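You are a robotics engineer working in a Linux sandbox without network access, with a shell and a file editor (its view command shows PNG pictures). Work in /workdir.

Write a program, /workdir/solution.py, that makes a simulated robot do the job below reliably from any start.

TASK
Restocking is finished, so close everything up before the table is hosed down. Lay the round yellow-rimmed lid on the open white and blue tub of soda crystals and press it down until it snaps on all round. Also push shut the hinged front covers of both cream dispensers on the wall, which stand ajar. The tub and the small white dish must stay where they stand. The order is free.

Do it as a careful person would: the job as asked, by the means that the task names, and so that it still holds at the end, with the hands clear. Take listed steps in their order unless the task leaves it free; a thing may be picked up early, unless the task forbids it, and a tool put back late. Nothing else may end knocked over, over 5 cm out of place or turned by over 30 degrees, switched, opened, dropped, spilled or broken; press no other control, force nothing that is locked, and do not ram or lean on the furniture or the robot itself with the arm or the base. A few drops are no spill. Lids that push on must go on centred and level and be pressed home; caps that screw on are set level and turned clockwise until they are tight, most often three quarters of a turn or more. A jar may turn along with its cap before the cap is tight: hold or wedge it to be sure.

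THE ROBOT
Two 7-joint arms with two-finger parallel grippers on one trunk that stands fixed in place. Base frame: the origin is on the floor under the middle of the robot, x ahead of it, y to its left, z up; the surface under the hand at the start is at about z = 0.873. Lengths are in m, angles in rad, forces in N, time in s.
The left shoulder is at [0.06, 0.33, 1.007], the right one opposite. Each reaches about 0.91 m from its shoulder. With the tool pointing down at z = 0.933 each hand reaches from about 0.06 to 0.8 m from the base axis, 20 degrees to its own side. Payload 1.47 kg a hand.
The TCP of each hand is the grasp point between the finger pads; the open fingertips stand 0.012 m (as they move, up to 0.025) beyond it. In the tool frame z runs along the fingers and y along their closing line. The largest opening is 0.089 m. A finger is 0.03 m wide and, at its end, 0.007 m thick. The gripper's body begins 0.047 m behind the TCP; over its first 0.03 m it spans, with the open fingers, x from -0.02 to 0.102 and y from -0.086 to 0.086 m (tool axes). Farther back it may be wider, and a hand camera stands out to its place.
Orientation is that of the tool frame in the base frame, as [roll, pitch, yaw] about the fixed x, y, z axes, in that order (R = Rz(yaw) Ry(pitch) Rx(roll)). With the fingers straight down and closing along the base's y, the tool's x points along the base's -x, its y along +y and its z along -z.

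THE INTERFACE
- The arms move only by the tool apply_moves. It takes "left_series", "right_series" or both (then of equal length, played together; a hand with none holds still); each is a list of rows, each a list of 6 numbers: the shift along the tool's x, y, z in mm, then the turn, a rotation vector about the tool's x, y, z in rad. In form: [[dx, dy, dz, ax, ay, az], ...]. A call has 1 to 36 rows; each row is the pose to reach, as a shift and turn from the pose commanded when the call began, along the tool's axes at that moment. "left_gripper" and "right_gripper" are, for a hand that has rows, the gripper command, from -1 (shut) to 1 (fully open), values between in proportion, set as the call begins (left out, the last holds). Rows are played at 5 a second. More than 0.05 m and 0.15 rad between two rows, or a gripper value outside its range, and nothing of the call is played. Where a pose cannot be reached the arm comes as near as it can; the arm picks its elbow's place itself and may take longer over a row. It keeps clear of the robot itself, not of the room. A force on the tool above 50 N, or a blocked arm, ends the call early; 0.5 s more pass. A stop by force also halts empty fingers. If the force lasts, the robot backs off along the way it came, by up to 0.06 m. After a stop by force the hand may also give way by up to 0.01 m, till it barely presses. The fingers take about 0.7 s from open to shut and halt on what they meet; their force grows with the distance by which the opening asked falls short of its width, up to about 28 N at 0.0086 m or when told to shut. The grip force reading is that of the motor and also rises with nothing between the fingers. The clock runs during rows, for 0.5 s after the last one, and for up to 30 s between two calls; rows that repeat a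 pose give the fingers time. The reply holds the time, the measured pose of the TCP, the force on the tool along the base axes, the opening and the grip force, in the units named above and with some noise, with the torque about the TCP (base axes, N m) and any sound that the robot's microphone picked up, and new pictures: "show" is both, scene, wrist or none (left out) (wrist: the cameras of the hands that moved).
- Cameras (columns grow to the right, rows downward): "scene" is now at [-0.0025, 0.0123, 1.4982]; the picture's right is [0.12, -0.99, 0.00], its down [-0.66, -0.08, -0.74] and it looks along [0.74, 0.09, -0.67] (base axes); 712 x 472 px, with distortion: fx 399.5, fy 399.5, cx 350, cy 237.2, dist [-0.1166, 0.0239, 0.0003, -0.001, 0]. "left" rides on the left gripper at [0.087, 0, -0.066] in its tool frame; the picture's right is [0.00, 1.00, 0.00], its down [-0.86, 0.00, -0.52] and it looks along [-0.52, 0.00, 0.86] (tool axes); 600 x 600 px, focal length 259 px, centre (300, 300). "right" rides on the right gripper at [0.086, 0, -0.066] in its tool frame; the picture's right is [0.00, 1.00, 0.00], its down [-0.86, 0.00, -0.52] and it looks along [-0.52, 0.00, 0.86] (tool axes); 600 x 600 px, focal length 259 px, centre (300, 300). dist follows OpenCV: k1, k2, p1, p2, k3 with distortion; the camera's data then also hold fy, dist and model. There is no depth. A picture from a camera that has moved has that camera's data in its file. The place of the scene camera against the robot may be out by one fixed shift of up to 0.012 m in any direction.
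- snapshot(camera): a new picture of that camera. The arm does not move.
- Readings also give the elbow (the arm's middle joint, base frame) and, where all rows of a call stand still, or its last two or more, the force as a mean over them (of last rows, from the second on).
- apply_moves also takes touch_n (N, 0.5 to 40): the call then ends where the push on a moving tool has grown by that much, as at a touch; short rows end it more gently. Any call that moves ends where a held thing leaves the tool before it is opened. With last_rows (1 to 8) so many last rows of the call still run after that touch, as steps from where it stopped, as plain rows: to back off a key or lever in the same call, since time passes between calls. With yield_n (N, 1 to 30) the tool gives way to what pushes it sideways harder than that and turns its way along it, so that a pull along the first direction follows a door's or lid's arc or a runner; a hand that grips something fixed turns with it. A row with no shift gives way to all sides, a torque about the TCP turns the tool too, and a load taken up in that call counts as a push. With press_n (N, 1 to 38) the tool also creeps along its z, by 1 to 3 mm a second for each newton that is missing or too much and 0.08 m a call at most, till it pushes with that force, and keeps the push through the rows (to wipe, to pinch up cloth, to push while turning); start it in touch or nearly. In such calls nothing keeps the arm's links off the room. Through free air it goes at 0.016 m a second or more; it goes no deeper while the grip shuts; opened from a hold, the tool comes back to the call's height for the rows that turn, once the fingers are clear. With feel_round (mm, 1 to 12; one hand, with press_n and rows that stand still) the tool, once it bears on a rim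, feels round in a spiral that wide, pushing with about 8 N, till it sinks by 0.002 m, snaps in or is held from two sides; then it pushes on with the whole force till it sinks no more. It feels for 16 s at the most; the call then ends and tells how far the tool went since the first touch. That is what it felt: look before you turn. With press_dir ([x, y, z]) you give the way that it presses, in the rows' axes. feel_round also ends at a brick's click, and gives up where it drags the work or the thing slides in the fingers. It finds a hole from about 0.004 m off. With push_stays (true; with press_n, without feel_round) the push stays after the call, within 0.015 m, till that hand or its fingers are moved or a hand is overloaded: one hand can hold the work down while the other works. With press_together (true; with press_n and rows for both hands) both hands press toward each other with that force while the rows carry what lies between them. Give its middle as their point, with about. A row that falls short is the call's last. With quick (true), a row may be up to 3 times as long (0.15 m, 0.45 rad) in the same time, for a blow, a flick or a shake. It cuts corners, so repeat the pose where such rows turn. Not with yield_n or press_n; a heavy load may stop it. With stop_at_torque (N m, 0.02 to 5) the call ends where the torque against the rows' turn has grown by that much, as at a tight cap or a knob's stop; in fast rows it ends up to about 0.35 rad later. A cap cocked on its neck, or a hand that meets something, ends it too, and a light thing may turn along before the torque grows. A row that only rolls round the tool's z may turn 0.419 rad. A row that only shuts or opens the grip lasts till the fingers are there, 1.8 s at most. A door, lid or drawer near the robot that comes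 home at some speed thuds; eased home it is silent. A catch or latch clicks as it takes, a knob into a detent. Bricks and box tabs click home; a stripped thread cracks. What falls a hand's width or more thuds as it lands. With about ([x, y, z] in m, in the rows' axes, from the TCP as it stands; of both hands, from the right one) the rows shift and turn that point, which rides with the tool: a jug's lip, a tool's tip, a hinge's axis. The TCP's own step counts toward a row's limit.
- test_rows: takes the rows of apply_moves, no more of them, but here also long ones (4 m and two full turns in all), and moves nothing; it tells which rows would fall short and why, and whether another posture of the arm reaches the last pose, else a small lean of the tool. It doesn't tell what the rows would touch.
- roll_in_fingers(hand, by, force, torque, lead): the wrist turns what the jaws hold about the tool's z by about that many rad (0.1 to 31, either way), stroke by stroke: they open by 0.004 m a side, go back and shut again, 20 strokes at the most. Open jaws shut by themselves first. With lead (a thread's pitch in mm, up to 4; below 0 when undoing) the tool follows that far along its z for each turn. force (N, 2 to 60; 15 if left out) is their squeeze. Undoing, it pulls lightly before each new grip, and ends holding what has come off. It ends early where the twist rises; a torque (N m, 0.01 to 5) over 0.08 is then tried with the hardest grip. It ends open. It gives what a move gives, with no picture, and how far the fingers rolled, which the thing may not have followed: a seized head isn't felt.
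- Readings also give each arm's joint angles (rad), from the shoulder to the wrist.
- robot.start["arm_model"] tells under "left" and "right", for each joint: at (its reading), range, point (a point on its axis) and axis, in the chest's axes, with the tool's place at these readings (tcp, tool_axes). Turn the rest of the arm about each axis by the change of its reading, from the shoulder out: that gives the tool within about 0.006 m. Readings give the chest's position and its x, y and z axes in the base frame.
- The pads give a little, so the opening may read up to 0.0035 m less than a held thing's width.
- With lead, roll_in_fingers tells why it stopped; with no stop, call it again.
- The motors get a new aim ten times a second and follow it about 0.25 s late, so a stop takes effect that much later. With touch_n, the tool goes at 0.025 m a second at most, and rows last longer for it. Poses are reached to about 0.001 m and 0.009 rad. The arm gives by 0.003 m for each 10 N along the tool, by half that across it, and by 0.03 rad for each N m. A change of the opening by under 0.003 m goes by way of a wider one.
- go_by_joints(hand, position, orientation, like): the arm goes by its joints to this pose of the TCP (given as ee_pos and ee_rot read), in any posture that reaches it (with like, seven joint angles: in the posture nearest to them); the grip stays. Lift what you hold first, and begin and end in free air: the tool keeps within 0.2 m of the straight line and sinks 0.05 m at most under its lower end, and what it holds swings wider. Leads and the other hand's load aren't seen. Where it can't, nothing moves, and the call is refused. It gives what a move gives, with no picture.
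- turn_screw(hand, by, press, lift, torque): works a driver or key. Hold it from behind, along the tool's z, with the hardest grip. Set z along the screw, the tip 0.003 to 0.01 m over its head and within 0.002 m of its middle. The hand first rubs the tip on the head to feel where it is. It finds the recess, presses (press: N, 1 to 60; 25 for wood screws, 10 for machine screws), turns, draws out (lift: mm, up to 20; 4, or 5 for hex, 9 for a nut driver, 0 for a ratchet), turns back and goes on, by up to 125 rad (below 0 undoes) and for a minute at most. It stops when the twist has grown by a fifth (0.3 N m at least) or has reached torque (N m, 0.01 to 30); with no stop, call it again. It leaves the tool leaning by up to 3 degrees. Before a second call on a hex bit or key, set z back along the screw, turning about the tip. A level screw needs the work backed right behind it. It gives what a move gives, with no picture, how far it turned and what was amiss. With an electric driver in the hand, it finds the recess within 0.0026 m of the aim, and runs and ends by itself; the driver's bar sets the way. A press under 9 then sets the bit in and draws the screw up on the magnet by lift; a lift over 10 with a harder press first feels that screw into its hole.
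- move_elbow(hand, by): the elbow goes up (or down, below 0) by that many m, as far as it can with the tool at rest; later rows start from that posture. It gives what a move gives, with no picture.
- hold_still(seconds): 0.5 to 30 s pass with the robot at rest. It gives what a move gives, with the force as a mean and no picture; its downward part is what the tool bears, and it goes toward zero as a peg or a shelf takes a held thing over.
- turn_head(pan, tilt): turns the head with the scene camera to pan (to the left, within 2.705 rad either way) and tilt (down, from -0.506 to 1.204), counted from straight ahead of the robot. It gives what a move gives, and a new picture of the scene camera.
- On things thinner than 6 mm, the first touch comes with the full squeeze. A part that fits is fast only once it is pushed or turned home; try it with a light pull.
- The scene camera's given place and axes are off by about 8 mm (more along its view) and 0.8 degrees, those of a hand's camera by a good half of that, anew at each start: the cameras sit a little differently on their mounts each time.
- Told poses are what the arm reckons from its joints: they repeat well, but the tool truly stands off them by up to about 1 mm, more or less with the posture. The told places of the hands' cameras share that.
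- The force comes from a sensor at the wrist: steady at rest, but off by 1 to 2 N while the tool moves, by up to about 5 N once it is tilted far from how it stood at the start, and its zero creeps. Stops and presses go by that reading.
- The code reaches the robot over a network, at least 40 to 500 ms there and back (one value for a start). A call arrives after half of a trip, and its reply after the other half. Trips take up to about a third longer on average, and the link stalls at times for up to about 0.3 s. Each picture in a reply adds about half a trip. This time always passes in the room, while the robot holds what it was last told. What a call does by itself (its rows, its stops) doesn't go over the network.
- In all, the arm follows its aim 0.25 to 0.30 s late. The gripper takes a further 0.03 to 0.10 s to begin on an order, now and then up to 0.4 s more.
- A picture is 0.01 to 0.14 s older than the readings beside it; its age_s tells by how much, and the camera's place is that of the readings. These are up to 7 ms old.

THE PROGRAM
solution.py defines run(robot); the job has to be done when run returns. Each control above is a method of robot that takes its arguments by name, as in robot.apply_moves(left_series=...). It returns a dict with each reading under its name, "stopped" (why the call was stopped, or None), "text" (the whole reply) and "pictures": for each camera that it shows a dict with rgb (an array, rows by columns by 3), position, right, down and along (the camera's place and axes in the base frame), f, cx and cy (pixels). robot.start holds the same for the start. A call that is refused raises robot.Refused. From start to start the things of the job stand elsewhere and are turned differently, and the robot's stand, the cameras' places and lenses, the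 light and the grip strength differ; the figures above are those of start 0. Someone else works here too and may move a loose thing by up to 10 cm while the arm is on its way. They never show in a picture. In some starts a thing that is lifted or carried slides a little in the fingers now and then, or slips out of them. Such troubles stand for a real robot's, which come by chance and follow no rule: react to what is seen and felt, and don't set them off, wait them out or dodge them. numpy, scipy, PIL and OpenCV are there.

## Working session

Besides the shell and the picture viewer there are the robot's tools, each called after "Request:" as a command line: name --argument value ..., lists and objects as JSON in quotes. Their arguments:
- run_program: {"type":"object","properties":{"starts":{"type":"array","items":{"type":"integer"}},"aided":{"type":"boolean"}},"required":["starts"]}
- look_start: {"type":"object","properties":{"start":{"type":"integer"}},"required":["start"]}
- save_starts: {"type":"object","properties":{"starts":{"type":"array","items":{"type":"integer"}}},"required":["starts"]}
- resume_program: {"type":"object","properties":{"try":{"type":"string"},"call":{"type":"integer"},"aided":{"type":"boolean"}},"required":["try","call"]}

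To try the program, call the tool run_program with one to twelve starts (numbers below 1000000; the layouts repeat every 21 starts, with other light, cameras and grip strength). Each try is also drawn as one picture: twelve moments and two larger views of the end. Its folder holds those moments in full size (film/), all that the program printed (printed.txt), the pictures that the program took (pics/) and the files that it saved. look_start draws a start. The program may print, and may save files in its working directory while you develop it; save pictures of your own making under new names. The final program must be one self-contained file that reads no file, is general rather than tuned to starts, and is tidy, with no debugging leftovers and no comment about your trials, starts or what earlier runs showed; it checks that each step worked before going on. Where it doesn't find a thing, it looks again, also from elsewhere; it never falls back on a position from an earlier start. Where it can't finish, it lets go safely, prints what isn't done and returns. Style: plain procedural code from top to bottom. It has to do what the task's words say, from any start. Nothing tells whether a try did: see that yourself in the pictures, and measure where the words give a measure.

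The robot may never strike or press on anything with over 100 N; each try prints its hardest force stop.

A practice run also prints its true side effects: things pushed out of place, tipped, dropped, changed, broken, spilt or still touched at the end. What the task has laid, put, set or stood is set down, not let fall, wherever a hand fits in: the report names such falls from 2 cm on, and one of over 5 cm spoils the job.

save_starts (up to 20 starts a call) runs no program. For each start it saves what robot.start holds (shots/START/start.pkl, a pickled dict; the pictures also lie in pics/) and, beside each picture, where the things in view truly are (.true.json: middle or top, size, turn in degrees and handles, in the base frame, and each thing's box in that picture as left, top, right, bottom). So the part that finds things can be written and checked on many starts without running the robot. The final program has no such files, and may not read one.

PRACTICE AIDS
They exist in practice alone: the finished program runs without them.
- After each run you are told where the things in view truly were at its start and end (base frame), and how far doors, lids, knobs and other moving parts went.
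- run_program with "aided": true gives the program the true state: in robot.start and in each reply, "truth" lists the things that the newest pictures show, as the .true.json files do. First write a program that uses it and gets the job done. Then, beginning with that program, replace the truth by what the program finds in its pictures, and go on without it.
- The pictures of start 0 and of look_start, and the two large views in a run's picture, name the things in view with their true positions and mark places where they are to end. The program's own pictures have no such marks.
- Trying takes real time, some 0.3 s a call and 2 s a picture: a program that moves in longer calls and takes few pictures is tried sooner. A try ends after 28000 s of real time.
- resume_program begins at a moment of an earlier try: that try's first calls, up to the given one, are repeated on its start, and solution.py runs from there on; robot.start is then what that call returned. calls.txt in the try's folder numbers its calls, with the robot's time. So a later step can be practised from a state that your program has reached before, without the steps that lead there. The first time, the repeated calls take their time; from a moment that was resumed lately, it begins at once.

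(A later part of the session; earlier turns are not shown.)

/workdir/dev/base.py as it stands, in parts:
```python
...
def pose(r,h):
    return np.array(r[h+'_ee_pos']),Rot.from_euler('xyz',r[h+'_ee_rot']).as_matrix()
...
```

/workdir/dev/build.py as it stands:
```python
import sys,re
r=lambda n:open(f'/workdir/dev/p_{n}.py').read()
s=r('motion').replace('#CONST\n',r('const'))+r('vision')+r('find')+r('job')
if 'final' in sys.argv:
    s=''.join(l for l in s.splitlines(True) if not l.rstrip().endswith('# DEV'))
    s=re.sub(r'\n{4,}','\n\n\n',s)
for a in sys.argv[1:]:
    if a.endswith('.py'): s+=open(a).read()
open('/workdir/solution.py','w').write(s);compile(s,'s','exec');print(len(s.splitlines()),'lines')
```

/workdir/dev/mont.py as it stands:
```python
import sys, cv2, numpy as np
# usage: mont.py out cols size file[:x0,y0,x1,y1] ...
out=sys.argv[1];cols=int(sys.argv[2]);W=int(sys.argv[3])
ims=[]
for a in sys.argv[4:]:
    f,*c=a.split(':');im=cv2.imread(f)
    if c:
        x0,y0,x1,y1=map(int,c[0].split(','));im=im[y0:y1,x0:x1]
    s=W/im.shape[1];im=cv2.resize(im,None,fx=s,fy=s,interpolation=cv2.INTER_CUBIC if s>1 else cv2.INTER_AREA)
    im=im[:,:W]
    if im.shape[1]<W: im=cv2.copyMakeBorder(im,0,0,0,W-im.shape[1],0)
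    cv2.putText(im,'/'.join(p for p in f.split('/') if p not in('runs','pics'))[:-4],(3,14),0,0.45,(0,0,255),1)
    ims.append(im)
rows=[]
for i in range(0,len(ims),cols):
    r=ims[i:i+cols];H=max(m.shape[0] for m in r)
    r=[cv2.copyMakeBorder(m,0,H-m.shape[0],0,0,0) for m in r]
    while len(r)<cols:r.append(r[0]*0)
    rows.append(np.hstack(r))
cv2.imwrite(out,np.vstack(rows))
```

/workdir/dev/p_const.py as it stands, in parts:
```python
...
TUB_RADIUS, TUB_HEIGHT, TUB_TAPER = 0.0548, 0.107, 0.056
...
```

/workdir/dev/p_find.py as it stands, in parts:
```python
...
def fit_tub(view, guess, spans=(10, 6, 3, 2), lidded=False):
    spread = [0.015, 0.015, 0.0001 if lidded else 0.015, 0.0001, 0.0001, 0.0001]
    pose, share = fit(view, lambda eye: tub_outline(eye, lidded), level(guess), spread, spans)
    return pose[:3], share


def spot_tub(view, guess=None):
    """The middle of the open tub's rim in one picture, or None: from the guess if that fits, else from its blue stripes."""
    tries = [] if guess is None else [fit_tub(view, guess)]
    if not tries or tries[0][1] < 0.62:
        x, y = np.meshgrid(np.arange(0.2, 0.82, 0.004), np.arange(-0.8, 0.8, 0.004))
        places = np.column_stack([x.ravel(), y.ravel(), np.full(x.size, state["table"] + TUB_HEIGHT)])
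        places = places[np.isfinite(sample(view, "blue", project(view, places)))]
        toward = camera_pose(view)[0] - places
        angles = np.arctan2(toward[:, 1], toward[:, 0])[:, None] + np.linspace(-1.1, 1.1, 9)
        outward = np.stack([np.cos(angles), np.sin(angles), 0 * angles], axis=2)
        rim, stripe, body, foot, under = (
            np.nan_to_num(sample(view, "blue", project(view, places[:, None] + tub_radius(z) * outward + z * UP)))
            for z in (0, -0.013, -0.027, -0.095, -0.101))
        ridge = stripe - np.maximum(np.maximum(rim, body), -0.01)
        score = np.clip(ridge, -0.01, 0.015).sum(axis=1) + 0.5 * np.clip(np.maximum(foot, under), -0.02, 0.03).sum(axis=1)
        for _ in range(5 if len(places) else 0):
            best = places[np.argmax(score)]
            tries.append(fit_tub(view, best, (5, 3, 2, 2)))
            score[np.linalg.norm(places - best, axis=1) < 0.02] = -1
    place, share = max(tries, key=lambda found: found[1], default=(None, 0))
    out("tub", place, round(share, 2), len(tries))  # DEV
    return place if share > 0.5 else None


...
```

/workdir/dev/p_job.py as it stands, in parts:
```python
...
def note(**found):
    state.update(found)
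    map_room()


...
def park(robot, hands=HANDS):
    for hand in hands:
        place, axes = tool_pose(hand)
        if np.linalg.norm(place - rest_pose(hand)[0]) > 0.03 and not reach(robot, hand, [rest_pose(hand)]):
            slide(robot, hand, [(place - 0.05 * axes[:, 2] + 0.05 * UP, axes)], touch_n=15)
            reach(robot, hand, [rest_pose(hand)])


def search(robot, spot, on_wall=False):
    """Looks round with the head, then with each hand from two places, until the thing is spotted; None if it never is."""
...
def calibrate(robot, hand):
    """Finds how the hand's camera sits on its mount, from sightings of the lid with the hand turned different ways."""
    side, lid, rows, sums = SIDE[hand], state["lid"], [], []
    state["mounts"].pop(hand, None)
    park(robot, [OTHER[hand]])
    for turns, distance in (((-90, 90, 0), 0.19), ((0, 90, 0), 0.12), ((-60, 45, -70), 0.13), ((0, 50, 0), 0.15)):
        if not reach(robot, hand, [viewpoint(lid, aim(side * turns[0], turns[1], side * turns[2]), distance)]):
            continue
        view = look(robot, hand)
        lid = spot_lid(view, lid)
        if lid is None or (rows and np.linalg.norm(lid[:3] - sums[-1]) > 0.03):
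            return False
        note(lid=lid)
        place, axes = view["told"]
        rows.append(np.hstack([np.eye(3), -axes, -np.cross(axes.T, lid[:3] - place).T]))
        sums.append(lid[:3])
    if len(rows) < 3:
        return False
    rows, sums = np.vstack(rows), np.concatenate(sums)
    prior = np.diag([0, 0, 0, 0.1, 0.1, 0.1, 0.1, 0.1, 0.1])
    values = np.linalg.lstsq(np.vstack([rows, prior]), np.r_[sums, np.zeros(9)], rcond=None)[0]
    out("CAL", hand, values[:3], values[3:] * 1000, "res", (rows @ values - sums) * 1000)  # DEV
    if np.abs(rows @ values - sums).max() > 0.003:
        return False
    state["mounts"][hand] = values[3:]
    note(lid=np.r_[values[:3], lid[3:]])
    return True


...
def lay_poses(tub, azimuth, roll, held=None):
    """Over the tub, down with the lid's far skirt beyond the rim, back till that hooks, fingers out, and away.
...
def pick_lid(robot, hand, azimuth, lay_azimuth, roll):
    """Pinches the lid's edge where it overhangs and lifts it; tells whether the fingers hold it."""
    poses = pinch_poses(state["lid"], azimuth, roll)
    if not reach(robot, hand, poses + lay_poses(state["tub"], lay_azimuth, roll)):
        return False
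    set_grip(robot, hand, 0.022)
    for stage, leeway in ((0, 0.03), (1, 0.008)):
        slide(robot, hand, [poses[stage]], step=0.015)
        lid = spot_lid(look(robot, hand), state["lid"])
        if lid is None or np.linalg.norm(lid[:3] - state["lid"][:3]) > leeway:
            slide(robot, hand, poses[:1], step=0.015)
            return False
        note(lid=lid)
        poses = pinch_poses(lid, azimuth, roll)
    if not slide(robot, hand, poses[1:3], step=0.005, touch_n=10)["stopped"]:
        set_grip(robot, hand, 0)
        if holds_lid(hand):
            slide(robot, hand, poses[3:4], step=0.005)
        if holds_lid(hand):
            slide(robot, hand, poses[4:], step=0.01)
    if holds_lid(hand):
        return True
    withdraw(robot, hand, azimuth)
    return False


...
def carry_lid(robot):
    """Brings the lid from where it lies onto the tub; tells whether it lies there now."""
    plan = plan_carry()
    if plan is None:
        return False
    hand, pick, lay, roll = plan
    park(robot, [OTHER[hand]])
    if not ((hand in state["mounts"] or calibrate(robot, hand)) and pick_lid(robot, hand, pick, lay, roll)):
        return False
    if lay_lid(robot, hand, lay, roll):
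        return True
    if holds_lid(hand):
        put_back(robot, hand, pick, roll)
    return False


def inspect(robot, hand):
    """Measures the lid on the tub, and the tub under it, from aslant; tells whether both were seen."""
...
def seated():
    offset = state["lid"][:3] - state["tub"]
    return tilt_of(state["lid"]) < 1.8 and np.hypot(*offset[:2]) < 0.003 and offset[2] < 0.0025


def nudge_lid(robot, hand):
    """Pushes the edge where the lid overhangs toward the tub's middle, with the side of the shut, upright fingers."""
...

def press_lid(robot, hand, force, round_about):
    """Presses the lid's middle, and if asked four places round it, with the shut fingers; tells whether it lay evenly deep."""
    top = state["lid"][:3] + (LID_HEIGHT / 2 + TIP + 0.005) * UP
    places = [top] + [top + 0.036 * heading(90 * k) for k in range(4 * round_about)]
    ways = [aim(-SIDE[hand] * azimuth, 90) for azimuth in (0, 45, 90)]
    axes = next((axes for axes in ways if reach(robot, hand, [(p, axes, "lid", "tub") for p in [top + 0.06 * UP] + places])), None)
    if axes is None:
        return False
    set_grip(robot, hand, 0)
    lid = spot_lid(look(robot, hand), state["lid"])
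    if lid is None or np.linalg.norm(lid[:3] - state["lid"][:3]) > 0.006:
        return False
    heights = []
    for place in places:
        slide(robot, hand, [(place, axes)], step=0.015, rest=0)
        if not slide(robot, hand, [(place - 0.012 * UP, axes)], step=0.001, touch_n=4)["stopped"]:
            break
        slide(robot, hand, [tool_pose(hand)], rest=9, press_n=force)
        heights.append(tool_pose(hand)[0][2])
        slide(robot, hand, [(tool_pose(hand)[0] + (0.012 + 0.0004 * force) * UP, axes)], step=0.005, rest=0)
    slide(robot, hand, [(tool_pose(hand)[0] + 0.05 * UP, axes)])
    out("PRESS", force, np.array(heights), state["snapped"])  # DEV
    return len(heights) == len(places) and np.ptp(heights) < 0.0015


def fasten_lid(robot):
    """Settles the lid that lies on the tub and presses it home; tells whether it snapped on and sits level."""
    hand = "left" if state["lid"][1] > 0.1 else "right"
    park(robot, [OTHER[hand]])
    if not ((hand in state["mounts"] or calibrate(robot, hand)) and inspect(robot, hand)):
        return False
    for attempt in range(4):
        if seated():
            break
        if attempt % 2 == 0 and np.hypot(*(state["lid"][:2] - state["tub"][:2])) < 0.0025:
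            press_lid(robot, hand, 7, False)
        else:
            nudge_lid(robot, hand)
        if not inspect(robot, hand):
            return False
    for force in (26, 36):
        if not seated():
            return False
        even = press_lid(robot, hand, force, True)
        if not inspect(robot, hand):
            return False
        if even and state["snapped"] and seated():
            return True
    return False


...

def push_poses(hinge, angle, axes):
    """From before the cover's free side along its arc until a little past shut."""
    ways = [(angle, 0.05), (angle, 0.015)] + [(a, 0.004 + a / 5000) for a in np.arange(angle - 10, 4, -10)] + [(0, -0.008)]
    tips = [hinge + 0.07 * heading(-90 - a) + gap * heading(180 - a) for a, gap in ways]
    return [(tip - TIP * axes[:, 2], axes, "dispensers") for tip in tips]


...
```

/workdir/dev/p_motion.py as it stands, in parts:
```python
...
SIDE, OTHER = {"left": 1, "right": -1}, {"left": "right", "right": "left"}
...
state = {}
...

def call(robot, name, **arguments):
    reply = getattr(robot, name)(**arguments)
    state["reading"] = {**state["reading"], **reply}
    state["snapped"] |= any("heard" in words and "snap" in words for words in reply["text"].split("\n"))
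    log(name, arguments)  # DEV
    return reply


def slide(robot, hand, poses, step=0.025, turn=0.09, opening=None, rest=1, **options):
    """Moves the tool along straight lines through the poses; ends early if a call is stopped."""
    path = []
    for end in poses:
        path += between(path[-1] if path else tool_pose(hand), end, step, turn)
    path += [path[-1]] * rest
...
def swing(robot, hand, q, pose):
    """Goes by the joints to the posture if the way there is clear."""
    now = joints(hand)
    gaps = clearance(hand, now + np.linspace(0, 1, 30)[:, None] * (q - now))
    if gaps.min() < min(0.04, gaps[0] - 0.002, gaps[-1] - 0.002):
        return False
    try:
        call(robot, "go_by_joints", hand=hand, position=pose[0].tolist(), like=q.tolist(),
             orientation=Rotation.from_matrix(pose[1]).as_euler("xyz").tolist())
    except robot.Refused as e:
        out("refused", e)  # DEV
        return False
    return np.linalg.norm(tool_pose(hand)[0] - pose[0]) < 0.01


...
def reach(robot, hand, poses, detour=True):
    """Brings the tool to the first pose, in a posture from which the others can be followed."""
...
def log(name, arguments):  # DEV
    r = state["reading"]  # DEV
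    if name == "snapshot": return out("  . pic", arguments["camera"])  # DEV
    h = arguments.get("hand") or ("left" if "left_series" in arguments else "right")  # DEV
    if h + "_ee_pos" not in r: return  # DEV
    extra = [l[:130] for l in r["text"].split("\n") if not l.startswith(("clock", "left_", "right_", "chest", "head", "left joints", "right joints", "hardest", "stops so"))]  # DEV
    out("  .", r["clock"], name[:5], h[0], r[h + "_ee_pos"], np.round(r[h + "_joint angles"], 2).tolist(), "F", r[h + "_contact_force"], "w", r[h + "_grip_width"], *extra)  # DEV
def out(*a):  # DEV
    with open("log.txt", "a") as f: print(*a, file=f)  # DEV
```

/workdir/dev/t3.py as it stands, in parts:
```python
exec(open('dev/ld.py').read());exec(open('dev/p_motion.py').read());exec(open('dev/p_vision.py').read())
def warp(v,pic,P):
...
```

```bash
cd /workdir && python - <<'EOF'
import re
def sub(f,a,b):
    s=open(f).read(); assert s.count(a)==1,(f,a,s.count(a)); open(f,'w').write(s.replace(a,b))
F='dev/p_find.py';M='dev/p_motion.py';J='dev/p_job.py'
sub(F,"np.clip(ridge, -0.01, 0.015)","np.clip(ridge, -0.01, 0.04)")
sub(F,"range(5 if len(places) else 0)","range(6 if len(places) else 0)")
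sub(F,"0.0001 if lidded else 0.015","0.002 if lidded else 0.015")
sub(M,'''def call(robot, name, **arguments):
    reply = getattr(robot, name)(**arguments)
    state["reading"] = {**state["reading"], **reply}
    state["snapped"] |= any("heard" in words and "snap" in words for words in reply["text"].split("\\n"))
    log(name, arguments)  # DEV
    return reply
''','''def call(robot, name, **arguments):
    """Makes one call and keeps its readings; a call that is refused counts as stopped."""
    try:
        reply = getattr(robot, name)(**arguments)
    except robot.Refused as refusal:
        reply = {"stopped": f"refused: {refusal}", "text": ""}
        out(reply["stopped"])  # DEV
    state["reading"] = {**state["reading"], **reply}
    state["snapped"] |= any("heard" in words and "snap" in words for words in reply["text"].split("\\n"))
    log(name, arguments)  # DEV
    return state["reading"]
''')
sub(M,'''    try:
        call(robot, "go_by_joints", hand=hand, position=pose[0].tolist(), like=q.tolist(),
             orientation=Rotation.from_matrix(pose[1]).as_euler("xyz").tolist())
    except robot.Refused as e:
        out("refused", e)  # DEV
        return False
    return''','''    if call(robot, "go_by_joints", hand=hand, position=pose[0].tolist(), like=q.tolist(),
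            orientation=Rotation.from_matrix(pose[1]).as_euler("xyz").tolist())["stopped"]:
        return False
    call(robot, "hold_still", seconds=0.8)
    return''')
sub(M,'"""Goes by the joints to the posture if the way there is clear."""','"""Goes by the joints to the posture if the way there is clear, and lets the arm settle."""')
sub(M,'''    if name == "snapshot": return out("  . pic", arguments["camera"])  # DEV
''','''    if name == "snapshot": return out("  . pic", arguments["camera"])  # DEV
    if name == "hold_still": arguments = {"hand": state.get("lasthand", "right")}  # DEV
    state["lasthand"] = arguments.get("hand", "right")  # DEV
''')
sub(J,"and offset[2] < 0.0025","and offset[2] < 0.0035")
sub(J,'''def press_lid(robot, hand, force, round_about):
    """Presses the lid's middle, and if asked four places round it, with the shut fingers; tells whether it lay evenly deep."""
''','''def press_lid(robot, hand, force):
    """Presses the lid's middle and four places round it with the shut fingers; tells whether it lay evenly deep."""
''')
sub(J,"for k in range(4 * round_about)]","for k in range(4)]")
s=open(J).read()
a=s.index("def fasten_lid");b=s.index("def push_poses")
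s=s[:a]+'''def seat_lid(robot, hand):
    """Nudges the lid that lies on the tub till its skirt has dropped over the rim all round; tells whether it has."""
    park(robot, [OTHER[hand]])
    if hand not in state["mounts"] and not calibrate(robot, hand):
        return False
    for _ in range(3):
        if not inspect(robot, hand):
            return False
        if seated():
            return True
        nudge_lid(robot, hand)
    return inspect(robot, hand) and seated()


def close_tub(robot):
    """Finds the lid anew in each round and takes it on from there; gives what is amiss, or None when it is on."""
    forces = [26, 36, 36]
    for _ in range(6):
        state["mounts"].clear()
        note(lid=search(robot, spot_lid))
        if state["lid"] is None:
            return "the lid was not found"
        if state["tub"] is None or state["lid"][2] < state["tub"][2] - 0.03:
            tub = search(robot, spot_tub)
            if tub is None:
                return "the open tub was not found"
            note(tub=np.r_[tub[:2], max(tub[2], state["table"] + TUB_HEIGHT)])
            if not carry_lid(robot):
                continue
        hand = "left" if state["lid"][1] > 0.1 else "right"
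        if not seat_lid(robot, hand):
            continue
        even = press_lid(robot, hand, forces.pop(0))
        if inspect(robot, hand) and seated() and even and state["snapped"]:
            return None
        if not forces:
            return "the lid lies on the tub, but is not heard and felt to have snapped on all round"
    return "the lid could not be seated on the tub"


'''+s[b:]
open(J,'w').write(s)
sub(J,'''    if not reach(robot, hand, poses + lay_poses(state["tub"], lay_azimuth, roll)):
        return False
''','''    if poses[2][0][2] < state["table"] + 0.035:
        return False
    if not reach(robot, hand, poses + lay_poses(state["tub"], lay_azimuth, roll)):
        return False
''')
sub(J,'''    if not ((hand in state["mounts"] or calibrate(robot, hand)) and pick_lid(robot, hand, pick, lay, roll)):''','''    if not (calibrate(robot, hand) and pick_lid(robot, hand, pick, lay, roll)):''')
sub(J,'''    state["mounts"].pop(hand, None)
''','')
EOF
python dev/build.py; cat dev/sm.py
```

```text
941 lines
import sys,re,glob
for d in sorted(glob.glob(f'/workdir/runs/{sys.argv[1]}_*')):
    L=open(d+'/log.txt').read().replace('np.float64','').split('\n');o=[]
    for l in L:
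        n=lambda:[float(x) for x in re.findall(r'-?\d+\.\d*(?:e-?\d+)?',l)]
        if l.startswith('PLAN'):o.append('plan%.1f%s'%(n()[0] if n() else 0,re.sub(r"[' ]",'',l[l.rfind("('"):])))
        if l.startswith('CAL'):o.append('cal%s%.1f'%(l[4],max(map(abs,n()[9:]))))
        if l.startswith('HELD'):v=n();o.append('held(%.0f,%.0f,%.0f|%.2f)'%(v[4]*1e3,v[5]*1e3,v[6]*1e3,max(v[-3:])))
        if l.startswith('INSPECT'):v=n();o.append('insp(%.1f,%.1f,%.1f,t%.1f|%.2f)'%(*v[:4],v[-1]))
        if l.startswith('PRESS'):o.append('press'+l.split()[1]+l.split()[-1][0])
        if l.startswith('cover'):v=n();o.append('cov%.0f|%.2f'%(v[3],v[4]))
        if l.startswith('tub') and (not n() or n()[-1]<.58):o.append('TUB'+l[-7:])
        if l.startswith('lid') and (not n() or n()[-1]<.74):o.append('LID'+l[-7:])
        if l.startswith('refused'):o.append(l[:80])
        if 'stopped' in l and 'changed by as much' not in l:o.append('STOP '+l[l.index('stopped'):][:90])
        if 'short' in l:o.append('SHORT')
        if 'heard' in l:o.append('!'+re.search(r'heard: (\w+)',l)[1])
    print(d.split('start')[-1],*o)
```

Request:
run_program --starts '[3012,3013,3014,3015,3016,3017,3018,3019,3020,3021,3022,3023]'

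```text
start 3012: the program ran to its end; ended at 171 s after 83 calls; force stops 0; side effects: none; picture: runs/015_start3012/film.png
truly, at the start (base frame, m): sanitiser dispenser cover middle [0.825, -0.098, 1.247], turned to 45.0 degrees (shut 0.0, open 110.0); soda crystals tub middle [0.472, 0.057, 0.927], turned 45.0 degrees; soap dispenser cover middle [0.825, 0.012, 1.247], turned to 45.0 degrees (shut 0.0, open 110.0); swing spout middle [0.57, 0.383, 1.192], turned to 0.0 degrees (shut -50.0, open 50.0); lid middle [0.37, -0.25, 0.914], turned -90.0 degrees; spray gun middle [0.626, 0.383, 1.42], turned to -0.0 degrees (shut 0.0, open 24.0)
truly, at the end (base frame, m): sanitiser dispenser cover middle [0.859, -0.112, 1.247], turned to -0.0 degrees (shut 0.0, open 110.0); soda crystals tub middle [0.473, 0.057, 0.927], turned 45.0 degrees; soap dispenser cover middle [0.859, -0.002, 1.247], turned to -0.0 degrees (shut 0.0, open 110.0); swing spout middle [0.57, 0.383, 1.192], turned to 0.0 degrees (shut -50.0, open 50.0); ramekin middle [0.37, -0.25, 0.894], turned -90.0 degrees; spray gun middle [0.626, 0.383, 1.42], turned to -0.0 degrees (shut 0.0, open 24.0); spout tap middle [0.669, 0.383, 1.085], turned to 0.0 degrees (shut 0.0, open 90.0)
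truly, parts that move: sanitiser dispenser cover turns from 0 (shut) to 110 (open) degrees: 45 at the start, -0 to 45 on the way, -0 at the end; soap dispenser cover turns from 0 (shut) to 110 (open) degrees: 45 at the start, -0 to 45 on the way, -0 at the end; swing spout turns from -50 (shut) to 50 (open) degrees: 0 at the start, 0 to 0 on the way, 0 at the end; spray gun turns from 0 (shut) to 24 (open) degrees: -0 at the start, -0 to -0 on the way, -0 at the end; spout tap turns from 0 (shut) to 90 (open) degrees: 0 at the start, 0 to 0 on the way, 0 at the end; cold supply tap turns from 0 (shut) to 90 (open) degrees: 0 at the start, 0 to 0 on the way, 0 at the end; soap dispenser lever turns from 0 (shut) to 14 (open) degrees: -0 at the start, -0 to -0 on the way, -0 at the end; sanitiser dispenser lever turns from 0 (shut) to 14 (open) degrees: -0 at the start, -0 to -0 on the way, -0 at the end
The lid is snapped on and both covers are shut.

start 3013: the program ran to its end; ended at 199 s after 91 calls; force stops 0; side effects: none; picture: runs/015_start3013/film.png
truly, at the start (base frame, m): sanitiser dispenser cover middle [0.825, -0.098, 1.247], turned to 45.0 degrees (shut 0.0, open 110.0); soda crystals tub middle [0.503, -0.104, 0.927], turned -62.0 degrees; soap dispenser cover middle [0.825, 0.012, 1.247], turned to 45.0 degrees (shut 0.0, open 110.0); lid middle [0.37, -0.25, 0.914], turned -90.0 degrees; swing spout middle [0.57, 0.383, 1.192], turned to 0.0 degrees (shut -50.0, open 50.0)
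truly, at the end (base frame, m): sanitiser dispenser cover middle [0.859, -0.112, 1.247], turned to -0.0 degrees (shut 0.0, open 110.0); soda crystals tub middle [0.505, -0.103, 0.927], turned -62.0 degrees; soap dispenser cover middle [0.859, -0.002, 1.247], turned to -0.0 degrees (shut 0.0, open 110.0); swing spout middle [0.57, 0.383, 1.192], turned to 0.0 degrees (shut -50.0, open 50.0); ramekin middle [0.37, -0.25, 0.894], turned -90.0 degrees; spray gun middle [0.626, 0.383, 1.42], turned to -0.0 degrees (shut 0.0, open 24.0); spout tap middle [0.669, 0.383, 1.085], turned to 0.0 degrees (shut 0.0, open 90.0)
truly, parts that move: sanitiser dispenser cover turns from 0 (shut) to 110 (open) degrees: 45 at the start, -0 to 45 on the way, -0 at the end; soap dispenser cover turns from 0 (shut) to 110 (open) degrees: 45 at the start, -0 to 45 on the way, -0 at the end; swing spout turns from -50 (shut) to 50 (open) degrees: 0 at the start, 0 to 0 on the way, 0 at the end; spray gun turns from 0 (shut) to 24 (open) degrees: -0 at the start, -0 to -0 on the way, -0 at the end; spout tap turns from 0 (shut) to 90 (open) degrees: 0 at the start, 0 to 0 on the way, 0 at the end; cold supply tap turns from 0 (shut) to 90 (open) degrees: 0 at the start, 0 to 0 on the way, 0 at the end; soap dispenser lever turns from 0 (shut) to 14 (open) degrees: -0 at the start, -0 to -0 on the way, -0 at the end; sanitiser dispenser lever turns from 0 (shut) to 14 (open) degrees: -0 at the start, -0 to -0 on the way, -0 at the end
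The lid is snapped on and both covers are shut.

start 3014: the program ran to its end; ended at 196 s after 85 calls; force stops 0; side effects: none; picture: runs/015_start3014/film.png
truly, at the start (base frame, m): sanitiser dispenser cover middle [0.825, -0.198, 1.247], turned to 45.0 degrees (shut 0.0, open 110.0); soda crystals tub middle [0.53, -0.222, 0.927], turned 173.0 degrees; soap dispenser cover middle [0.825, -0.088, 1.247], turned to 45.0 degrees (shut 0.0, open 110.0); swing spout middle [0.57, 0.283, 1.192], turned to 0.0 degrees (shut -50.0, open 50.0); spray gun middle [0.626, 0.283, 1.42], turned to -0.0 degrees (shut 0.0, open 24.0); lid middle [0.37, -0.35, 0.914], turned -90.0 degrees
truly, at the end (base frame, m): sanitiser dispenser cover middle [0.859, -0.212, 1.247], turned to -0.0 degrees (shut 0.0, open 110.0); soda crystals tub middle [0.532, -0.222, 0.927], turned 174.0 degrees; soap dispenser cover middle [0.859, -0.102, 1.247], turned to -0.0 degrees (shut 0.0, open 110.0); swing spout middle [0.57, 0.283, 1.192], turned to 0.0 degrees (shut -50.0, open 50.0); ramekin middle [0.37, -0.351, 0.894], turned -90.0 degrees; lid middle [0.532, -0.222, 0.979], turned -90.0 degrees; spray gun middle [0.626, 0.283, 1.42], turned to -0.0 degrees (shut 0.0, open 24.0); spout tap middle [0.669, 0.283, 1.085], turned to 0.0 degrees (shut 0.0, open 90.0)
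truly, parts that move: sanitiser dispenser cover turns from 0 (shut) to 110 (open) degrees: 45 at the start, -0 to 45 on the way, -0 at the end; soap dispenser cover turns from 0 (shut) to 110 (open) degrees: 45 at the start, -0 to 45 on the way, -0 at the end; swing spout turns from -50 (shut) to 50 (open) degrees: 0 at the start, 0 to 0 on the way, 0 at the end; spray gun turns from 0 (shut) to 24 (open) degrees: -0 at the start, -0 to -0 on the way, -0 at the end; spout tap turns from 0 (shut) to 90 (open) degrees: 0 at the start, 0 to 0 on the way, 0 at the end; spray trigger turns from 0 (shut) to 22 (open) degrees: -0 at the start, -0 to -0 on the way, -0 at the end; cold supply tap turns from 0 (shut) to 90 (open) degrees: 0 at the start, 0 to 0 on the way, 0 at the end; soap dispenser lever turns from 0 (shut) to 14 (open) degrees: -0 at the start, -0 to -0 on the way, -0 at the end
The lid is snapped on and both covers are shut.

start 3015: the program ran to its end; ended at 227 s after 105 calls; force stops 0; side effects: none; picture: runs/015_start3015/film.png
truly, at the start (base frame, m): sanitiser dispenser cover middle [0.825, 0.302, 1.247], turned to 45.0 degrees (shut 0.0, open 110.0); soda crystals tub middle [0.313, 0.45, 0.927], turned 9.0 degrees; soap dispenser cover middle [0.825, 0.412, 1.247], turned to 45.0 degrees (shut 0.0, open 110.0); lid middle [0.37, 0.15, 0.914], turned -90.0 degrees
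truly, at the end (base frame, m): sanitiser dispenser cover middle [0.859, 0.288, 1.247], turned to -0.0 degrees (shut 0.0, open 110.0); soda crystals tub middle [0.315, 0.449, 0.927], turned 9.0 degrees; soap dispenser cover middle [0.859, 0.398, 1.247], turned to -0.0 degrees (shut 0.0, open 110.0); lid middle [0.315, 0.449, 0.979], turned -91.0 degrees; ramekin middle [0.37, 0.15, 0.894], turned -90.0 degrees
truly, parts that move: sanitiser dispenser cover turns from 0 (shut) to 110 (open) degrees: 45 at the start, -0 to 45 on the way, -0 at the end; soap dispenser cover turns from 0 (shut) to 110 (open) degrees: 45 at the start, -0 to 45 on the way, -0 at the end; swing spout turns from -50 (shut) to 50 (open) degrees: 0 at the start, 0 to 0 on the way, 0 at the end; spray gun turns from 0 (shut) to 24 (open) degrees: -0 at the start, -0 to -0 on the way, -0 at the end; spout tap turns from 0 (shut) to 90 (open) degrees: 0 at the start, 0 to 0 on the way, 0 at the end; cold supply tap turns from 0 (shut) to 90 (open) degrees: 0 at the start, 0 to 0 on the way, 0 at the end; soap dispenser lever turns from 0 (shut) to 14 (open) degrees: -0 at the start, -0 to -0 on the way, -0 at the end; sanitiser dispenser lever turns from 0 (shut) to 14 (open) degrees: -0 at the start, -0 to -0 on the way, -0 at the end
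The lid is snapped on and both covers are shut.

start 3016: the program ran to its end; ended at 199 s after 87 calls; force stops 0; side effects: none; picture: runs/015_start3016/film.png
truly, at the start (base frame, m): sanitiser dispenser cover middle [0.825, -0.198, 1.247], turned to 45.0 degrees (shut 0.0, open 110.0); soda crystals tub middle [0.399, -0.17, 0.927], turned -151.0 degrees; soap dispenser cover middle [0.825, -0.088, 1.247], turned to 45.0 degrees (shut 0.0, open 110.0); swing spout middle [0.57, 0.283, 1.192], turned to 0.0 degrees (shut -50.0, open 50.0); spray gun middle [0.626, 0.283, 1.42], turned to -0.0 degrees (shut 0.0, open 24.0); lid middle [0.37, -0.35, 0.914], turned -90.0 degrees
truly, at the end (base frame, m): sanitiser dispenser cover middle [0.859, -0.212, 1.247], turned to -0.0 degrees (shut 0.0, open 110.0); soda crystals tub middle [0.401, -0.169, 0.927], turned -151.0 degrees; soap dispenser cover middle [0.859, -0.102, 1.247], turned to -0.0 degrees (shut 0.0, open 110.0); swing spout middle [0.57, 0.283, 1.192], turned to 0.0 degrees (shut -50.0, open 50.0); ramekin middle [0.37, -0.35, 0.894], turned -90.0 degrees; lid middle [0.401, -0.169, 0.979], turned -91.0 degrees; spray gun middle [0.626, 0.283, 1.42], turned to -0.0 degrees (shut 0.0, open 24.0); spout tap middle [0.669, 0.283, 1.085], turned to 0.0 degrees (shut 0.0, open 90.0)
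truly, parts that move: sanitiser dispenser cover turns from 0 (shut) to 110 (open) degrees: 45 at the start, -0 to 45 on the way, -0 at the end; soap dispenser cover turns from 0 (shut) to 110 (open) degrees: 45 at the start, -0 to 45 on the way, -0 at the end; swing spout turns from -50 (shut) to 50 (open) degrees: 0 at the start, 0 to 0 on the way, 0 at the end; spray gun turns from 0 (shut) to 24 (open) degrees: -0 at the start, -0 to -0 on the way, -0 at the end; spout tap turns from 0 (shut) to 90 (open) degrees: 0 at the start, 0 to 0 on the way, 0 at the end; spray trigger turns from 0 (shut) to 22 (open) degrees: -0 at the start, -0 to -0 on the way, -0 at the end; cold supply tap turns from 0 (shut) to 90 (open) degrees: 0 at the start, 0 to 0 on the way, 0 at the end; soap dispenser lever turns from 0 (shut) to 14 (open) degrees: -0 at the start, -0 to -0 on the way, -0 at the end
The lid is snapped on and both covers are shut.

start 3017: the program ran to its end; ended at 185 s after 84 calls; force stops 0; side effects: none; picture: runs/015_start3017/film.png
truly, at the start (base frame, m): sanitiser dispenser cover middle [0.825, -0.198, 1.247], turned to 45.0 degrees (shut 0.0, open 110.0); soda crystals tub middle [0.525, -0.198, 0.927], turned 75.0 degrees; soap dispenser cover middle [0.825, -0.088, 1.247], turned to 45.0 degrees (shut 0.0, open 110.0); swing spout middle [0.57, 0.283, 1.192], turned to 0.0 degrees (shut -50.0, open 50.0); spray gun middle [0.626, 0.283, 1.42], turned to -0.0 degrees (shut 0.0, open 24.0); lid middle [0.37, -0.35, 0.914], turned -90.0 degrees
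truly, at the end (base frame, m): sanitiser dispenser cover middle [0.859, -0.212, 1.247], turned to -0.0 degrees (shut 0.0, open 110.0); soda crystals tub middle [0.527, -0.198, 0.927], turned 76.0 degrees; soap dispenser cover middle [0.859, -0.102, 1.247], turned to -0.0 degrees (shut 0.0, open 110.0); swing spout middle [0.57, 0.283, 1.192], turned to 0.0 degrees (shut -50.0, open 50.0); ramekin middle [0.37, -0.35, 0.894], turned -90.0 degrees; lid middle [0.527, -0.198, 0.979], turned -89.0 degrees; spray gun middle [0.626, 0.283, 1.42], turned to -0.0 degrees (shut 0.0, open 24.0); spout tap middle [0.669, 0.283, 1.085], turned to 0.0 degrees (shut 0.0, open 90.0)
truly, parts that move: sanitiser dispenser cover turns from 0 (shut) to 110 (open) degrees: 45 at the start, -0 to 45 on the way, -0 at the end; soap dispenser cover turns from 0 (shut) to 110 (open) degrees: 45 at the start, -0 to 45 on the way, -0 at the end; swing spout turns from -50 (shut) to 50 (open) degrees: 0 at the start, 0 to 0 on the way, 0 at the end; spray gun turns from 0 (shut) to 24 (open) degrees: -0 at the start, -0 to -0 on the way, -0 at the end; spout tap turns from 0 (shut) to 90 (open) degrees: 0 at the start, 0 to 0 on the way, 0 at the end; spray trigger turns from 0 (shut) to 22 (open) degrees: -0 at the start, -0 to -0 on the way, -0 at the end; cold supply tap turns from 0 (shut) to 90 (open) degrees: 0 at the start, 0 to 0 on the way, 0 at the end; soap dispenser lever turns from 0 (shut) to 14 (open) degrees: -0 at the start, -0 to -0 on the way, -0 at the end
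The lid is snapped on and both covers are shut.

start 3018: the program ran to its end; ended at 240 s after 101 calls; force stops 0; side effects: none; picture: runs/015_start3018/film.png
truly, at the start (base frame, m): sanitiser dispenser cover middle [0.825, 0.302, 1.247], turned to 45.0 degrees (shut 0.0, open 110.0); soda crystals tub middle [0.604, 0.352, 0.927], turned 109.0 degrees; soap dispenser cover middle [0.825, 0.412, 1.247], turned to 45.0 degrees (shut 0.0, open 110.0); lid middle [0.37, 0.15, 0.914], turned -90.0 degrees; ramekin middle [0.37, 0.15, 0.894], turned -90.0 degrees
truly, at the end (base frame, m): sanitiser dispenser cover middle [0.859, 0.288, 1.247], turned to -0.0 degrees (shut 0.0, open 110.0); soda crystals tub middle [0.606, 0.352, 0.927], turned 109.0 degrees; soap dispenser cover middle [0.859, 0.398, 1.247], turned to -0.0 degrees (shut 0.0, open 110.0); lid middle [0.606, 0.352, 0.979], turned -91.0 degrees; ramekin middle [0.37, 0.15, 0.894], turned -90.0 degrees
truly, parts that move: sanitiser dispenser cover turns from 0 (shut) to 110 (open) degrees: 45 at the start, -0 to 45 on the way, -0 at the end; soap dispenser cover turns from 0 (shut) to 110 (open) degrees: 45 at the start, -0 to 45 on the way, -0 at the end; cold supply tap turns from 0 (shut) to 90 (open) degrees: 0 at the start, 0 to 0 on the way, 0 at the end; swing spout turns from -50 (shut) to 50 (open) degrees: 0 at the start, 0 to 0 on the way, 0 at the end; spout tap turns from 0 (shut) to 90 (open) degrees: 0 at the start, 0 to 0 on the way, 0 at the end; spray trigger turns from 0 (shut) to 22 (open) degrees: -0 at the start, -0 to -0 on the way, -0 at the end; spray gun turns from 0 (shut) to 24 (open) degrees: -0 at the start, -0 to -0 on the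 way, -0 at the end; soap dispenser lever turns from 0 (shut) to 14 (open) degrees: -0 at the start, -0 to -0 on the way, -0 at the end
The lid is snapped on and both covers are shut.

start 3019: the program ran to its end; ended at 193 s after 85 calls; force stops 0; side effects: none; picture: runs/015_start3019/film.png
truly, at the start (base frame, m): sanitiser dispenser cover middle [0.825, -0.198, 1.247], turned to 45.0 degrees (shut 0.0, open 110.0); soda crystals tub middle [0.398, -0.155, 0.927], turned -64.0 degrees; soap dispenser cover middle [0.825, -0.088, 1.247], turned to 45.0 degrees (shut 0.0, open 110.0); swing spout middle [0.57, 0.283, 1.192], turned to 0.0 degrees (shut -50.0, open 50.0); spray gun middle [0.626, 0.283, 1.42], turned to -0.0 degrees (shut 0.0, open 24.0); lid middle [0.37, -0.35, 0.914], turned -90.0 degrees
truly, at the end (base frame, m): sanitiser dispenser cover middle [0.859, -0.212, 1.247], turned to -0.0 degrees (shut 0.0, open 110.0); soda crystals tub middle [0.401, -0.154, 0.927], turned -63.0 degrees; soap dispenser cover middle [0.859, -0.102, 1.247], turned to -0.0 degrees (shut 0.0, open 110.0); swing spout middle [0.57, 0.283, 1.192], turned to 0.0 degrees (shut -50.0, open 50.0); ramekin middle [0.37, -0.35, 0.894], turned -90.0 degrees; lid middle [0.401, -0.154, 0.979], turned -90.0 degrees; spray gun middle [0.626, 0.283, 1.42], turned to -0.0 degrees (shut 0.0, open 24.0); spout tap middle [0.669, 0.283, 1.085], turned to 0.0 degrees (shut 0.0, open 90.0)
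truly, parts that move: sanitiser dispenser cover turns from 0 (shut) to 110 (open) degrees: 45 at the start, -0 to 45 on the way, -0 at the end; soap dispenser cover turns from 0 (shut) to 110 (open) degrees: 45 at the start, -0 to 45 on the way, -0 at the end; swing spout turns from -50 (shut) to 50 (open) degrees: 0 at the start, 0 to 0 on the way, 0 at the end; spray gun turns from 0 (shut) to 24 (open) degrees: -0 at the start, -0 to -0 on the way, -0 at the end; spout tap turns from 0 (shut) to 90 (open) degrees: 0 at the start, 0 to 0 on the way, 0 at the end; spray trigger turns from 0 (shut) to 22 (open) degrees: -0 at the start, -0 to -0 on the way, -0 at the end; cold supply tap turns from 0 (shut) to 90 (open) degrees: 0 at the start, 0 to 0 on the way, 0 at the end; soap dispenser lever turns from 0 (shut) to 14 (open) degrees: -0 at the start, -0 to -0 on the way, -0 at the end
The lid is snapped on and both covers are shut.

start 3020: the program ran to its end; ended at 230 s after 99 calls; force stops 0; side effects: none; picture: runs/015_start3020/film.png
truly, at the start (base frame, m): sanitiser dispenser cover middle [0.825, 0.302, 1.247], turned to 45.0 degrees (shut 0.0, open 110.0); soda crystals tub middle [0.527, 0.449, 0.927], turned 94.0 degrees; soap dispenser cover middle [0.825, 0.412, 1.247], turned to 45.0 degrees (shut 0.0, open 110.0)
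truly, at the end (base frame, m): sanitiser dispenser cover middle [0.859, 0.288, 1.247], turned to -0.0 degrees (shut 0.0, open 110.0); soda crystals tub middle [0.529, 0.449, 0.927], turned 94.0 degrees; soap dispenser cover middle [0.859, 0.398, 1.247], turned to -0.0 degrees (shut 0.0, open 110.0); lid middle [0.529, 0.449, 0.979], turned -90.0 degrees; ramekin middle [0.37, 0.15, 0.894], turned -90.0 degrees
truly, parts that move: sanitiser dispenser cover turns from 0 (shut) to 110 (open) degrees: 45 at the start, -0 to 45 on the way, -0 at the end; soap dispenser cover turns from 0 (shut) to 110 (open) degrees: 45 at the start, -0 to 45 on the way, -0 at the end; cold supply tap turns from 0 (shut) to 90 (open) degrees: 0 at the start, 0 to 0 on the way, 0 at the end; spout tap turns from 0 (shut) to 90 (open) degrees: 0 at the start, 0 to 0 on the way, 0 at the end; swing spout turns from -50 (shut) to 50 (open) degrees: 0 at the start, 0 to 0 on the way, 0 at the end; spray trigger turns from 0 (shut) to 22 (open) degrees: -0 at the start, -0 to -0 on the way, -0 at the end; spray gun turns from 0 (shut) to 24 (open) degrees: -0 at the start, -0 to -0 on the way, -0 at the end; soap dispenser lever turns from 0 (shut) to 14 (open) degrees: -0 at the start, -0 to -0 on the way, -0 at the end
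The lid is snapped on and both covers are shut.

start 3021: the program ran to its end; ended at 176 s after 83 calls; force stops 0; side effects: none; picture: runs/015_start3021/film.png
truly, at the start (base frame, m): sanitiser dispenser cover middle [0.825, -0.198, 1.247], turned to 45.0 degrees (shut 0.0, open 110.0); soda crystals tub middle [0.542, -0.045, 0.927], turned -25.0 degrees; soap dispenser cover middle [0.825, -0.088, 1.247], turned to 45.0 degrees (shut 0.0, open 110.0); swing spout middle [0.57, 0.283, 1.192], turned to 0.0 degrees (shut -50.0, open 50.0); spray gun middle [0.626, 0.283, 1.42], turned to -0.0 degrees (shut 0.0, open 24.0); lid middle [0.37, -0.35, 0.914], turned -90.0 degrees
truly, at the end (base frame, m): sanitiser dispenser cover middle [0.859, -0.212, 1.247], turned to -0.0 degrees (shut 0.0, open 110.0); soda crystals tub middle [0.543, -0.045, 0.927], turned -25.0 degrees; soap dispenser cover middle [0.859, -0.102, 1.247], turned to -0.0 degrees (shut 0.0, open 110.0); swing spout middle [0.57, 0.283, 1.192], turned to 0.0 degrees (shut -50.0, open 50.0); ramekin middle [0.37, -0.35, 0.894], turned -90.0 degrees; spray gun middle [0.626, 0.283, 1.42], turned to -0.0 degrees (shut 0.0, open 24.0); spout tap middle [0.669, 0.283, 1.085], turned to 0.0 degrees (shut 0.0, open 90.0)
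truly, parts that move: sanitiser dispenser cover turns from 0 (shut) to 110 (open) degrees: 45 at the start, -0 to 45 on the way, -0 at the end; soap dispenser cover turns from 0 (shut) to 110 (open) degrees: 45 at the start, -0 to 45 on the way, -0 at the end; swing spout turns from -50 (shut) to 50 (open) degrees: 0 at the start, 0 to 0 on the way, 0 at the end; spray gun turns from 0 (shut) to 24 (open) degrees: -0 at the start, -0 to -0 on the way, -0 at the end; spout tap turns from 0 (shut) to 90 (open) degrees: 0 at the start, 0 to 0 on the way, 0 at the end; cold supply tap turns from 0 (shut) to 90 (open) degrees: 0 at the start, 0 to 0 on the way, 0 at the end; spray trigger turns from 0 (shut) to 22 (open) degrees: -0 at the start, -0 to -0 on the way, -0 at the end; soap dispenser lever turns from 0 (shut) to 14 (open) degrees: -0 at the start, -0 to -0 on the way, -0 at the end
The lid is snapped on and both covers are shut.

start 3022: the program ran to its end; ended at 245 s after 99 calls; force stops 0; side effects: none; picture: runs/015_start3022/film.png
truly, at the start (base frame, m): sanitiser dispenser cover middle [0.825, 0.302, 1.247], turned to 45.0 degrees (shut 0.0, open 110.0); soda crystals tub middle [0.57, 0.43, 0.927], turned 150.0 degrees; soap dispenser cover middle [0.825, 0.412, 1.247], turned to 45.0 degrees (shut 0.0, open 110.0); lid middle [0.37, 0.15, 0.914], turned -90.0 degrees
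truly, at the end (base frame, m): sanitiser dispenser cover middle [0.859, 0.288, 1.247], turned to -0.0 degrees (shut 0.0, open 110.0); soda crystals tub middle [0.572, 0.43, 0.927], turned 150.0 degrees; soap dispenser cover middle [0.859, 0.398, 1.247], turned to -0.0 degrees (shut 0.0, open 110.0); lid middle [0.572, 0.43, 0.979], turned -90.0 degrees; ramekin middle [0.37, 0.149, 0.894], turned -90.0 degrees
truly, parts that move: sanitiser dispenser cover turns from 0 (shut) to 110 (open) degrees: 45 at the start, -0 to 45 on the way, -0 at the end; soap dispenser cover turns from 0 (shut) to 110 (open) degrees: 45 at the start, -0 to 45 on the way, -0 at the end; cold supply tap turns from 0 (shut) to 90 (open) degrees: 0 at the start, 0 to 0 on the way, 0 at the end; spout tap turns from 0 (shut) to 90 (open) degrees: 0 at the start, 0 to 0 on the way, 0 at the end; swing spout turns from -50 (shut) to 50 (open) degrees: 0 at the start, 0 to 0 on the way, 0 at the end; spray trigger turns from 0 (shut) to 22 (open) degrees: -0 at the start, -0 to -0 on the way, -0 at the end; spray gun turns from 0 (shut) to 24 (open) degrees: -0 at the start, -0 to -0 on the way, -0 at the end; hot supply tap turns from 0 (shut) to 90 (open) degrees: 0 at the start, 0 to 0 on the way, 0 at the end
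The lid is snapped on and both covers are shut.

start 3023: the program ran to its end; ended at 183 s after 86 calls; force stops 0; side effects: none; picture: runs/015_start3023/film.png
truly, at the start (base frame, m): sanitiser dispenser cover middle [0.875, -0.148, 1.247], turned to 45.0 degrees (shut 0.0, open 110.0); soda crystals tub middle [0.454, -0.114, 0.927], turned -128.0 degrees; soap dispenser cover middle [0.875, -0.038, 1.247], turned to 45.0 degrees (shut 0.0, open 110.0); lid middle [0.42, -0.3, 0.914], turned -90.0 degrees; swing spout middle [0.62, 0.333, 1.192], turned to 0.0 degrees (shut -50.0, open 50.0)
truly, at the end (base frame, m): sanitiser dispenser cover middle [0.909, -0.162, 1.247], turned to -0.0 degrees (shut 0.0, open 110.0); soda crystals tub middle [0.457, -0.114, 0.927], turned -128.0 degrees; soap dispenser cover middle [0.909, -0.052, 1.247], turned to -0.0 degrees (shut 0.0, open 110.0); swing spout middle [0.62, 0.333, 1.192], turned to 0.0 degrees (shut -50.0, open 50.0); ramekin middle [0.42, -0.3, 0.894], turned -90.0 degrees; lid middle [0.457, -0.114, 0.979], turned -90.0 degrees
truly, parts that move: sanitiser dispenser cover turns from 0 (shut) to 110 (open) degrees: 45 at the start, -0 to 45 on the way, -0 at the end; soap dispenser cover turns from 0 (shut) to 110 (open) degrees: 45 at the start, -0 to 45 on the way, -0 at the end; swing spout turns from -50 (shut) to 50 (open) degrees: 0 at the start, 0 to 0 on the way, 0 at the end; spray trigger turns from 0 (shut) to 22 (open) degrees: -0 at the start, -0 to -0 on the way, -0 at the end; spray gun turns from 0 (shut) to 24 (open) degrees: -0 at the start, -0 to -0 on the way, -0 at the end; spout tap turns from 0 (shut) to 90 (open) degrees: 0 at the start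, 0 to 0 on the way, 0 at the end; cold supply tap turns from 0 (shut) to 90 (open) degrees: 0 at the start, 0 to 0 on the way, 0 at the end; soap dispenser lever turns from 0 (shut) to 14 (open) degrees: -0 at the start, -0 to -0 on the way, -0 at the end
The lid is snapped on and both covers are shut.
```

```bash
cd /workdir; python dev/sm.py 015; cp solution.py dev/solution_v015.py; python dev/mont.py /tmp/m2.png 4 450 $(for s in 3012 3013 3014 3015 3016 3017 3018 3019 3020 3021 3022 3023; do ls runs/015_start$s/film/* | tail -1; done); ls runs/015_start3012/film
```

```text
3012 plan0.6(right,90,90,90)) calr0.5 held(0,1,71|0.81) held(0,1,71|0.79) insp(-0.1,1.1,-1.5,t0.2|0.75) !snap press26T insp(0.4,0.7,-2.6,t0.2|0.77) cov38|0.74 !thud cov3|0.95 cov41|0.77 cov-0|0.91
3013 plan0.8(right,90,90,90)) calr0.2 held(-0,3,72|0.83) held(0,3,71|0.83) insp(-0.0,1.3,3.3,t3.3|0.75) insp(0.6,-0.4,0.9,t0.4|0.78) !snap press26T insp(0.5,-0.4,0.9,t0.4|0.77) cov42|0.74 !thud cov1|0.82 cov48|0.79 !thud cov0|0.88
3014 plan0.8(right,90,90,90)) calr0.3 held(0,0,73|0.76) held(1,1,72|0.73) insp(-0.3,0.8,-0.7,t0.2|0.89) !snap press26T insp(-0.3,1.1,-1.9,t0.2|0.89) cov40|0.78 !thud cov-0|0.85 cov49|0.86 !thud cov0|0.82
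3015 plan0.8(right,90,90,90)) calr0.1 TUB 0.36 7 held(-0,2,70|0.92) TUB 0.56 6 held(-0,2,70|0.85) held(-0,1,70|0.86) call0.4 insp(-0.4,-1.4,-0.6,t0.7|0.88) !snap press26T insp(-0.3,-1.0,-1.5,t0.7|0.89) cov38|0.79 cov2|0.79 cov48|0.81 !thud cov-0|0.86
3016 plan0.7(right,90,90,90)) calr0.5 held(-0,-3,73|0.71) held(0,-2,73|0.80) insp(0.5,-0.4,0.2,t0.5|0.92) !snap press26T insp(0.5,0.1,-1.3,t0.5|0.91) cov38|0.84 !thud cov2|0.88 cov48|0.88 !thud cov-0|0.96
3017 plan0.5(right,90,90,90)) calr0.2 held(1,0,72|0.77) insp(0.9,-1.3,1.3,t0.8|0.77) !snap press26T insp(0.8,-1.6,0.6,t0.8|0.78) cov48|0.75 !thud cov1|0.82 cov48|0.84 !thud cov-1|0.92
3018 plan0.7(right,90,90,90)) calr0.2 held(1,-1,72|0.87) held(1,-0,72|0.88) call0.2 insp(0.6,0.0,-0.2,t0.3|0.93) !snap press26T insp(0.4,-0.1,-1.2,t0.3|0.92) cov40|0.80 !thud cov-1|0.98 cov45|0.85 !thud cov0|0.97
3019 plan0.6(right,90,90,90)) calr0.2 held(-0,-0,72|0.77) held(-0,0,72|0.80) insp(-0.2,-0.4,0.7,t0.2|0.80) !snap press26T insp(0.0,-0.4,-0.7,t0.2|0.78) cov45|0.80 !thud cov2|0.85 cov48|0.88 !thud cov1|0.94
3020 plan0.6(right,90,90,90)) calr0.1 held(0,1,72|0.77) held(1,1,72|0.79) call0.8 insp(-0.2,-0.4,-0.2,t0.4|0.78) !snap press26T insp(0.0,-0.1,-1.5,t0.4|0.82) cov41|0.74 !thud cov1|0.92 cov49|0.83 !thud cov0|0.86
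3021 plan0.9(right,90,90,90)) calr0.3 held(-0,-1,73|0.88) TUB 0.55 7 held(-1,-0,73|0.86) insp(0.2,0.2,-0.3,t0.5|0.68) !snap press26T insp(0.1,0.6,-1.4,t0.5|0.68) cov39|0.89 !thud cov-0|0.93 cov49|0.88 !thud cov-0|0.94
3022 plan0.8(right,90,90,90)) calr0.3 held(1,1,71|0.83) held(1,1,71|0.82) call0.6 insp(0.6,-0.2,0.8,t2.7|0.76) insp(-0.1,-0.7,-0.9,t0.4|0.77) !snap press26T insp(-0.2,-0.2,-1.0,t0.5|0.75) cov44|0.87 !thud cov1|0.92 cov44|0.83 !thud cov-1|0.93
3023 plan0.8(right,90,90,90)) calr0.6 held(1,-0,72|0.91) held(1,-1,72|0.84) insp(0.4,0.0,0.3,t0.3|0.91) !snap press26T insp(0.2,0.3,-1.0,t0.3|0.93) cov41|0.81 !thud cov1|0.90 cov49|0.89 !thud cov2|0.94
00_0s.png
01_12s.png
02_14s.png
03_35s.png
04_48s.png
05_68s.png
06_81s.png
07_97s.png
08_110s.png
09_129s.png
10_150s.png
11_171s.png
```

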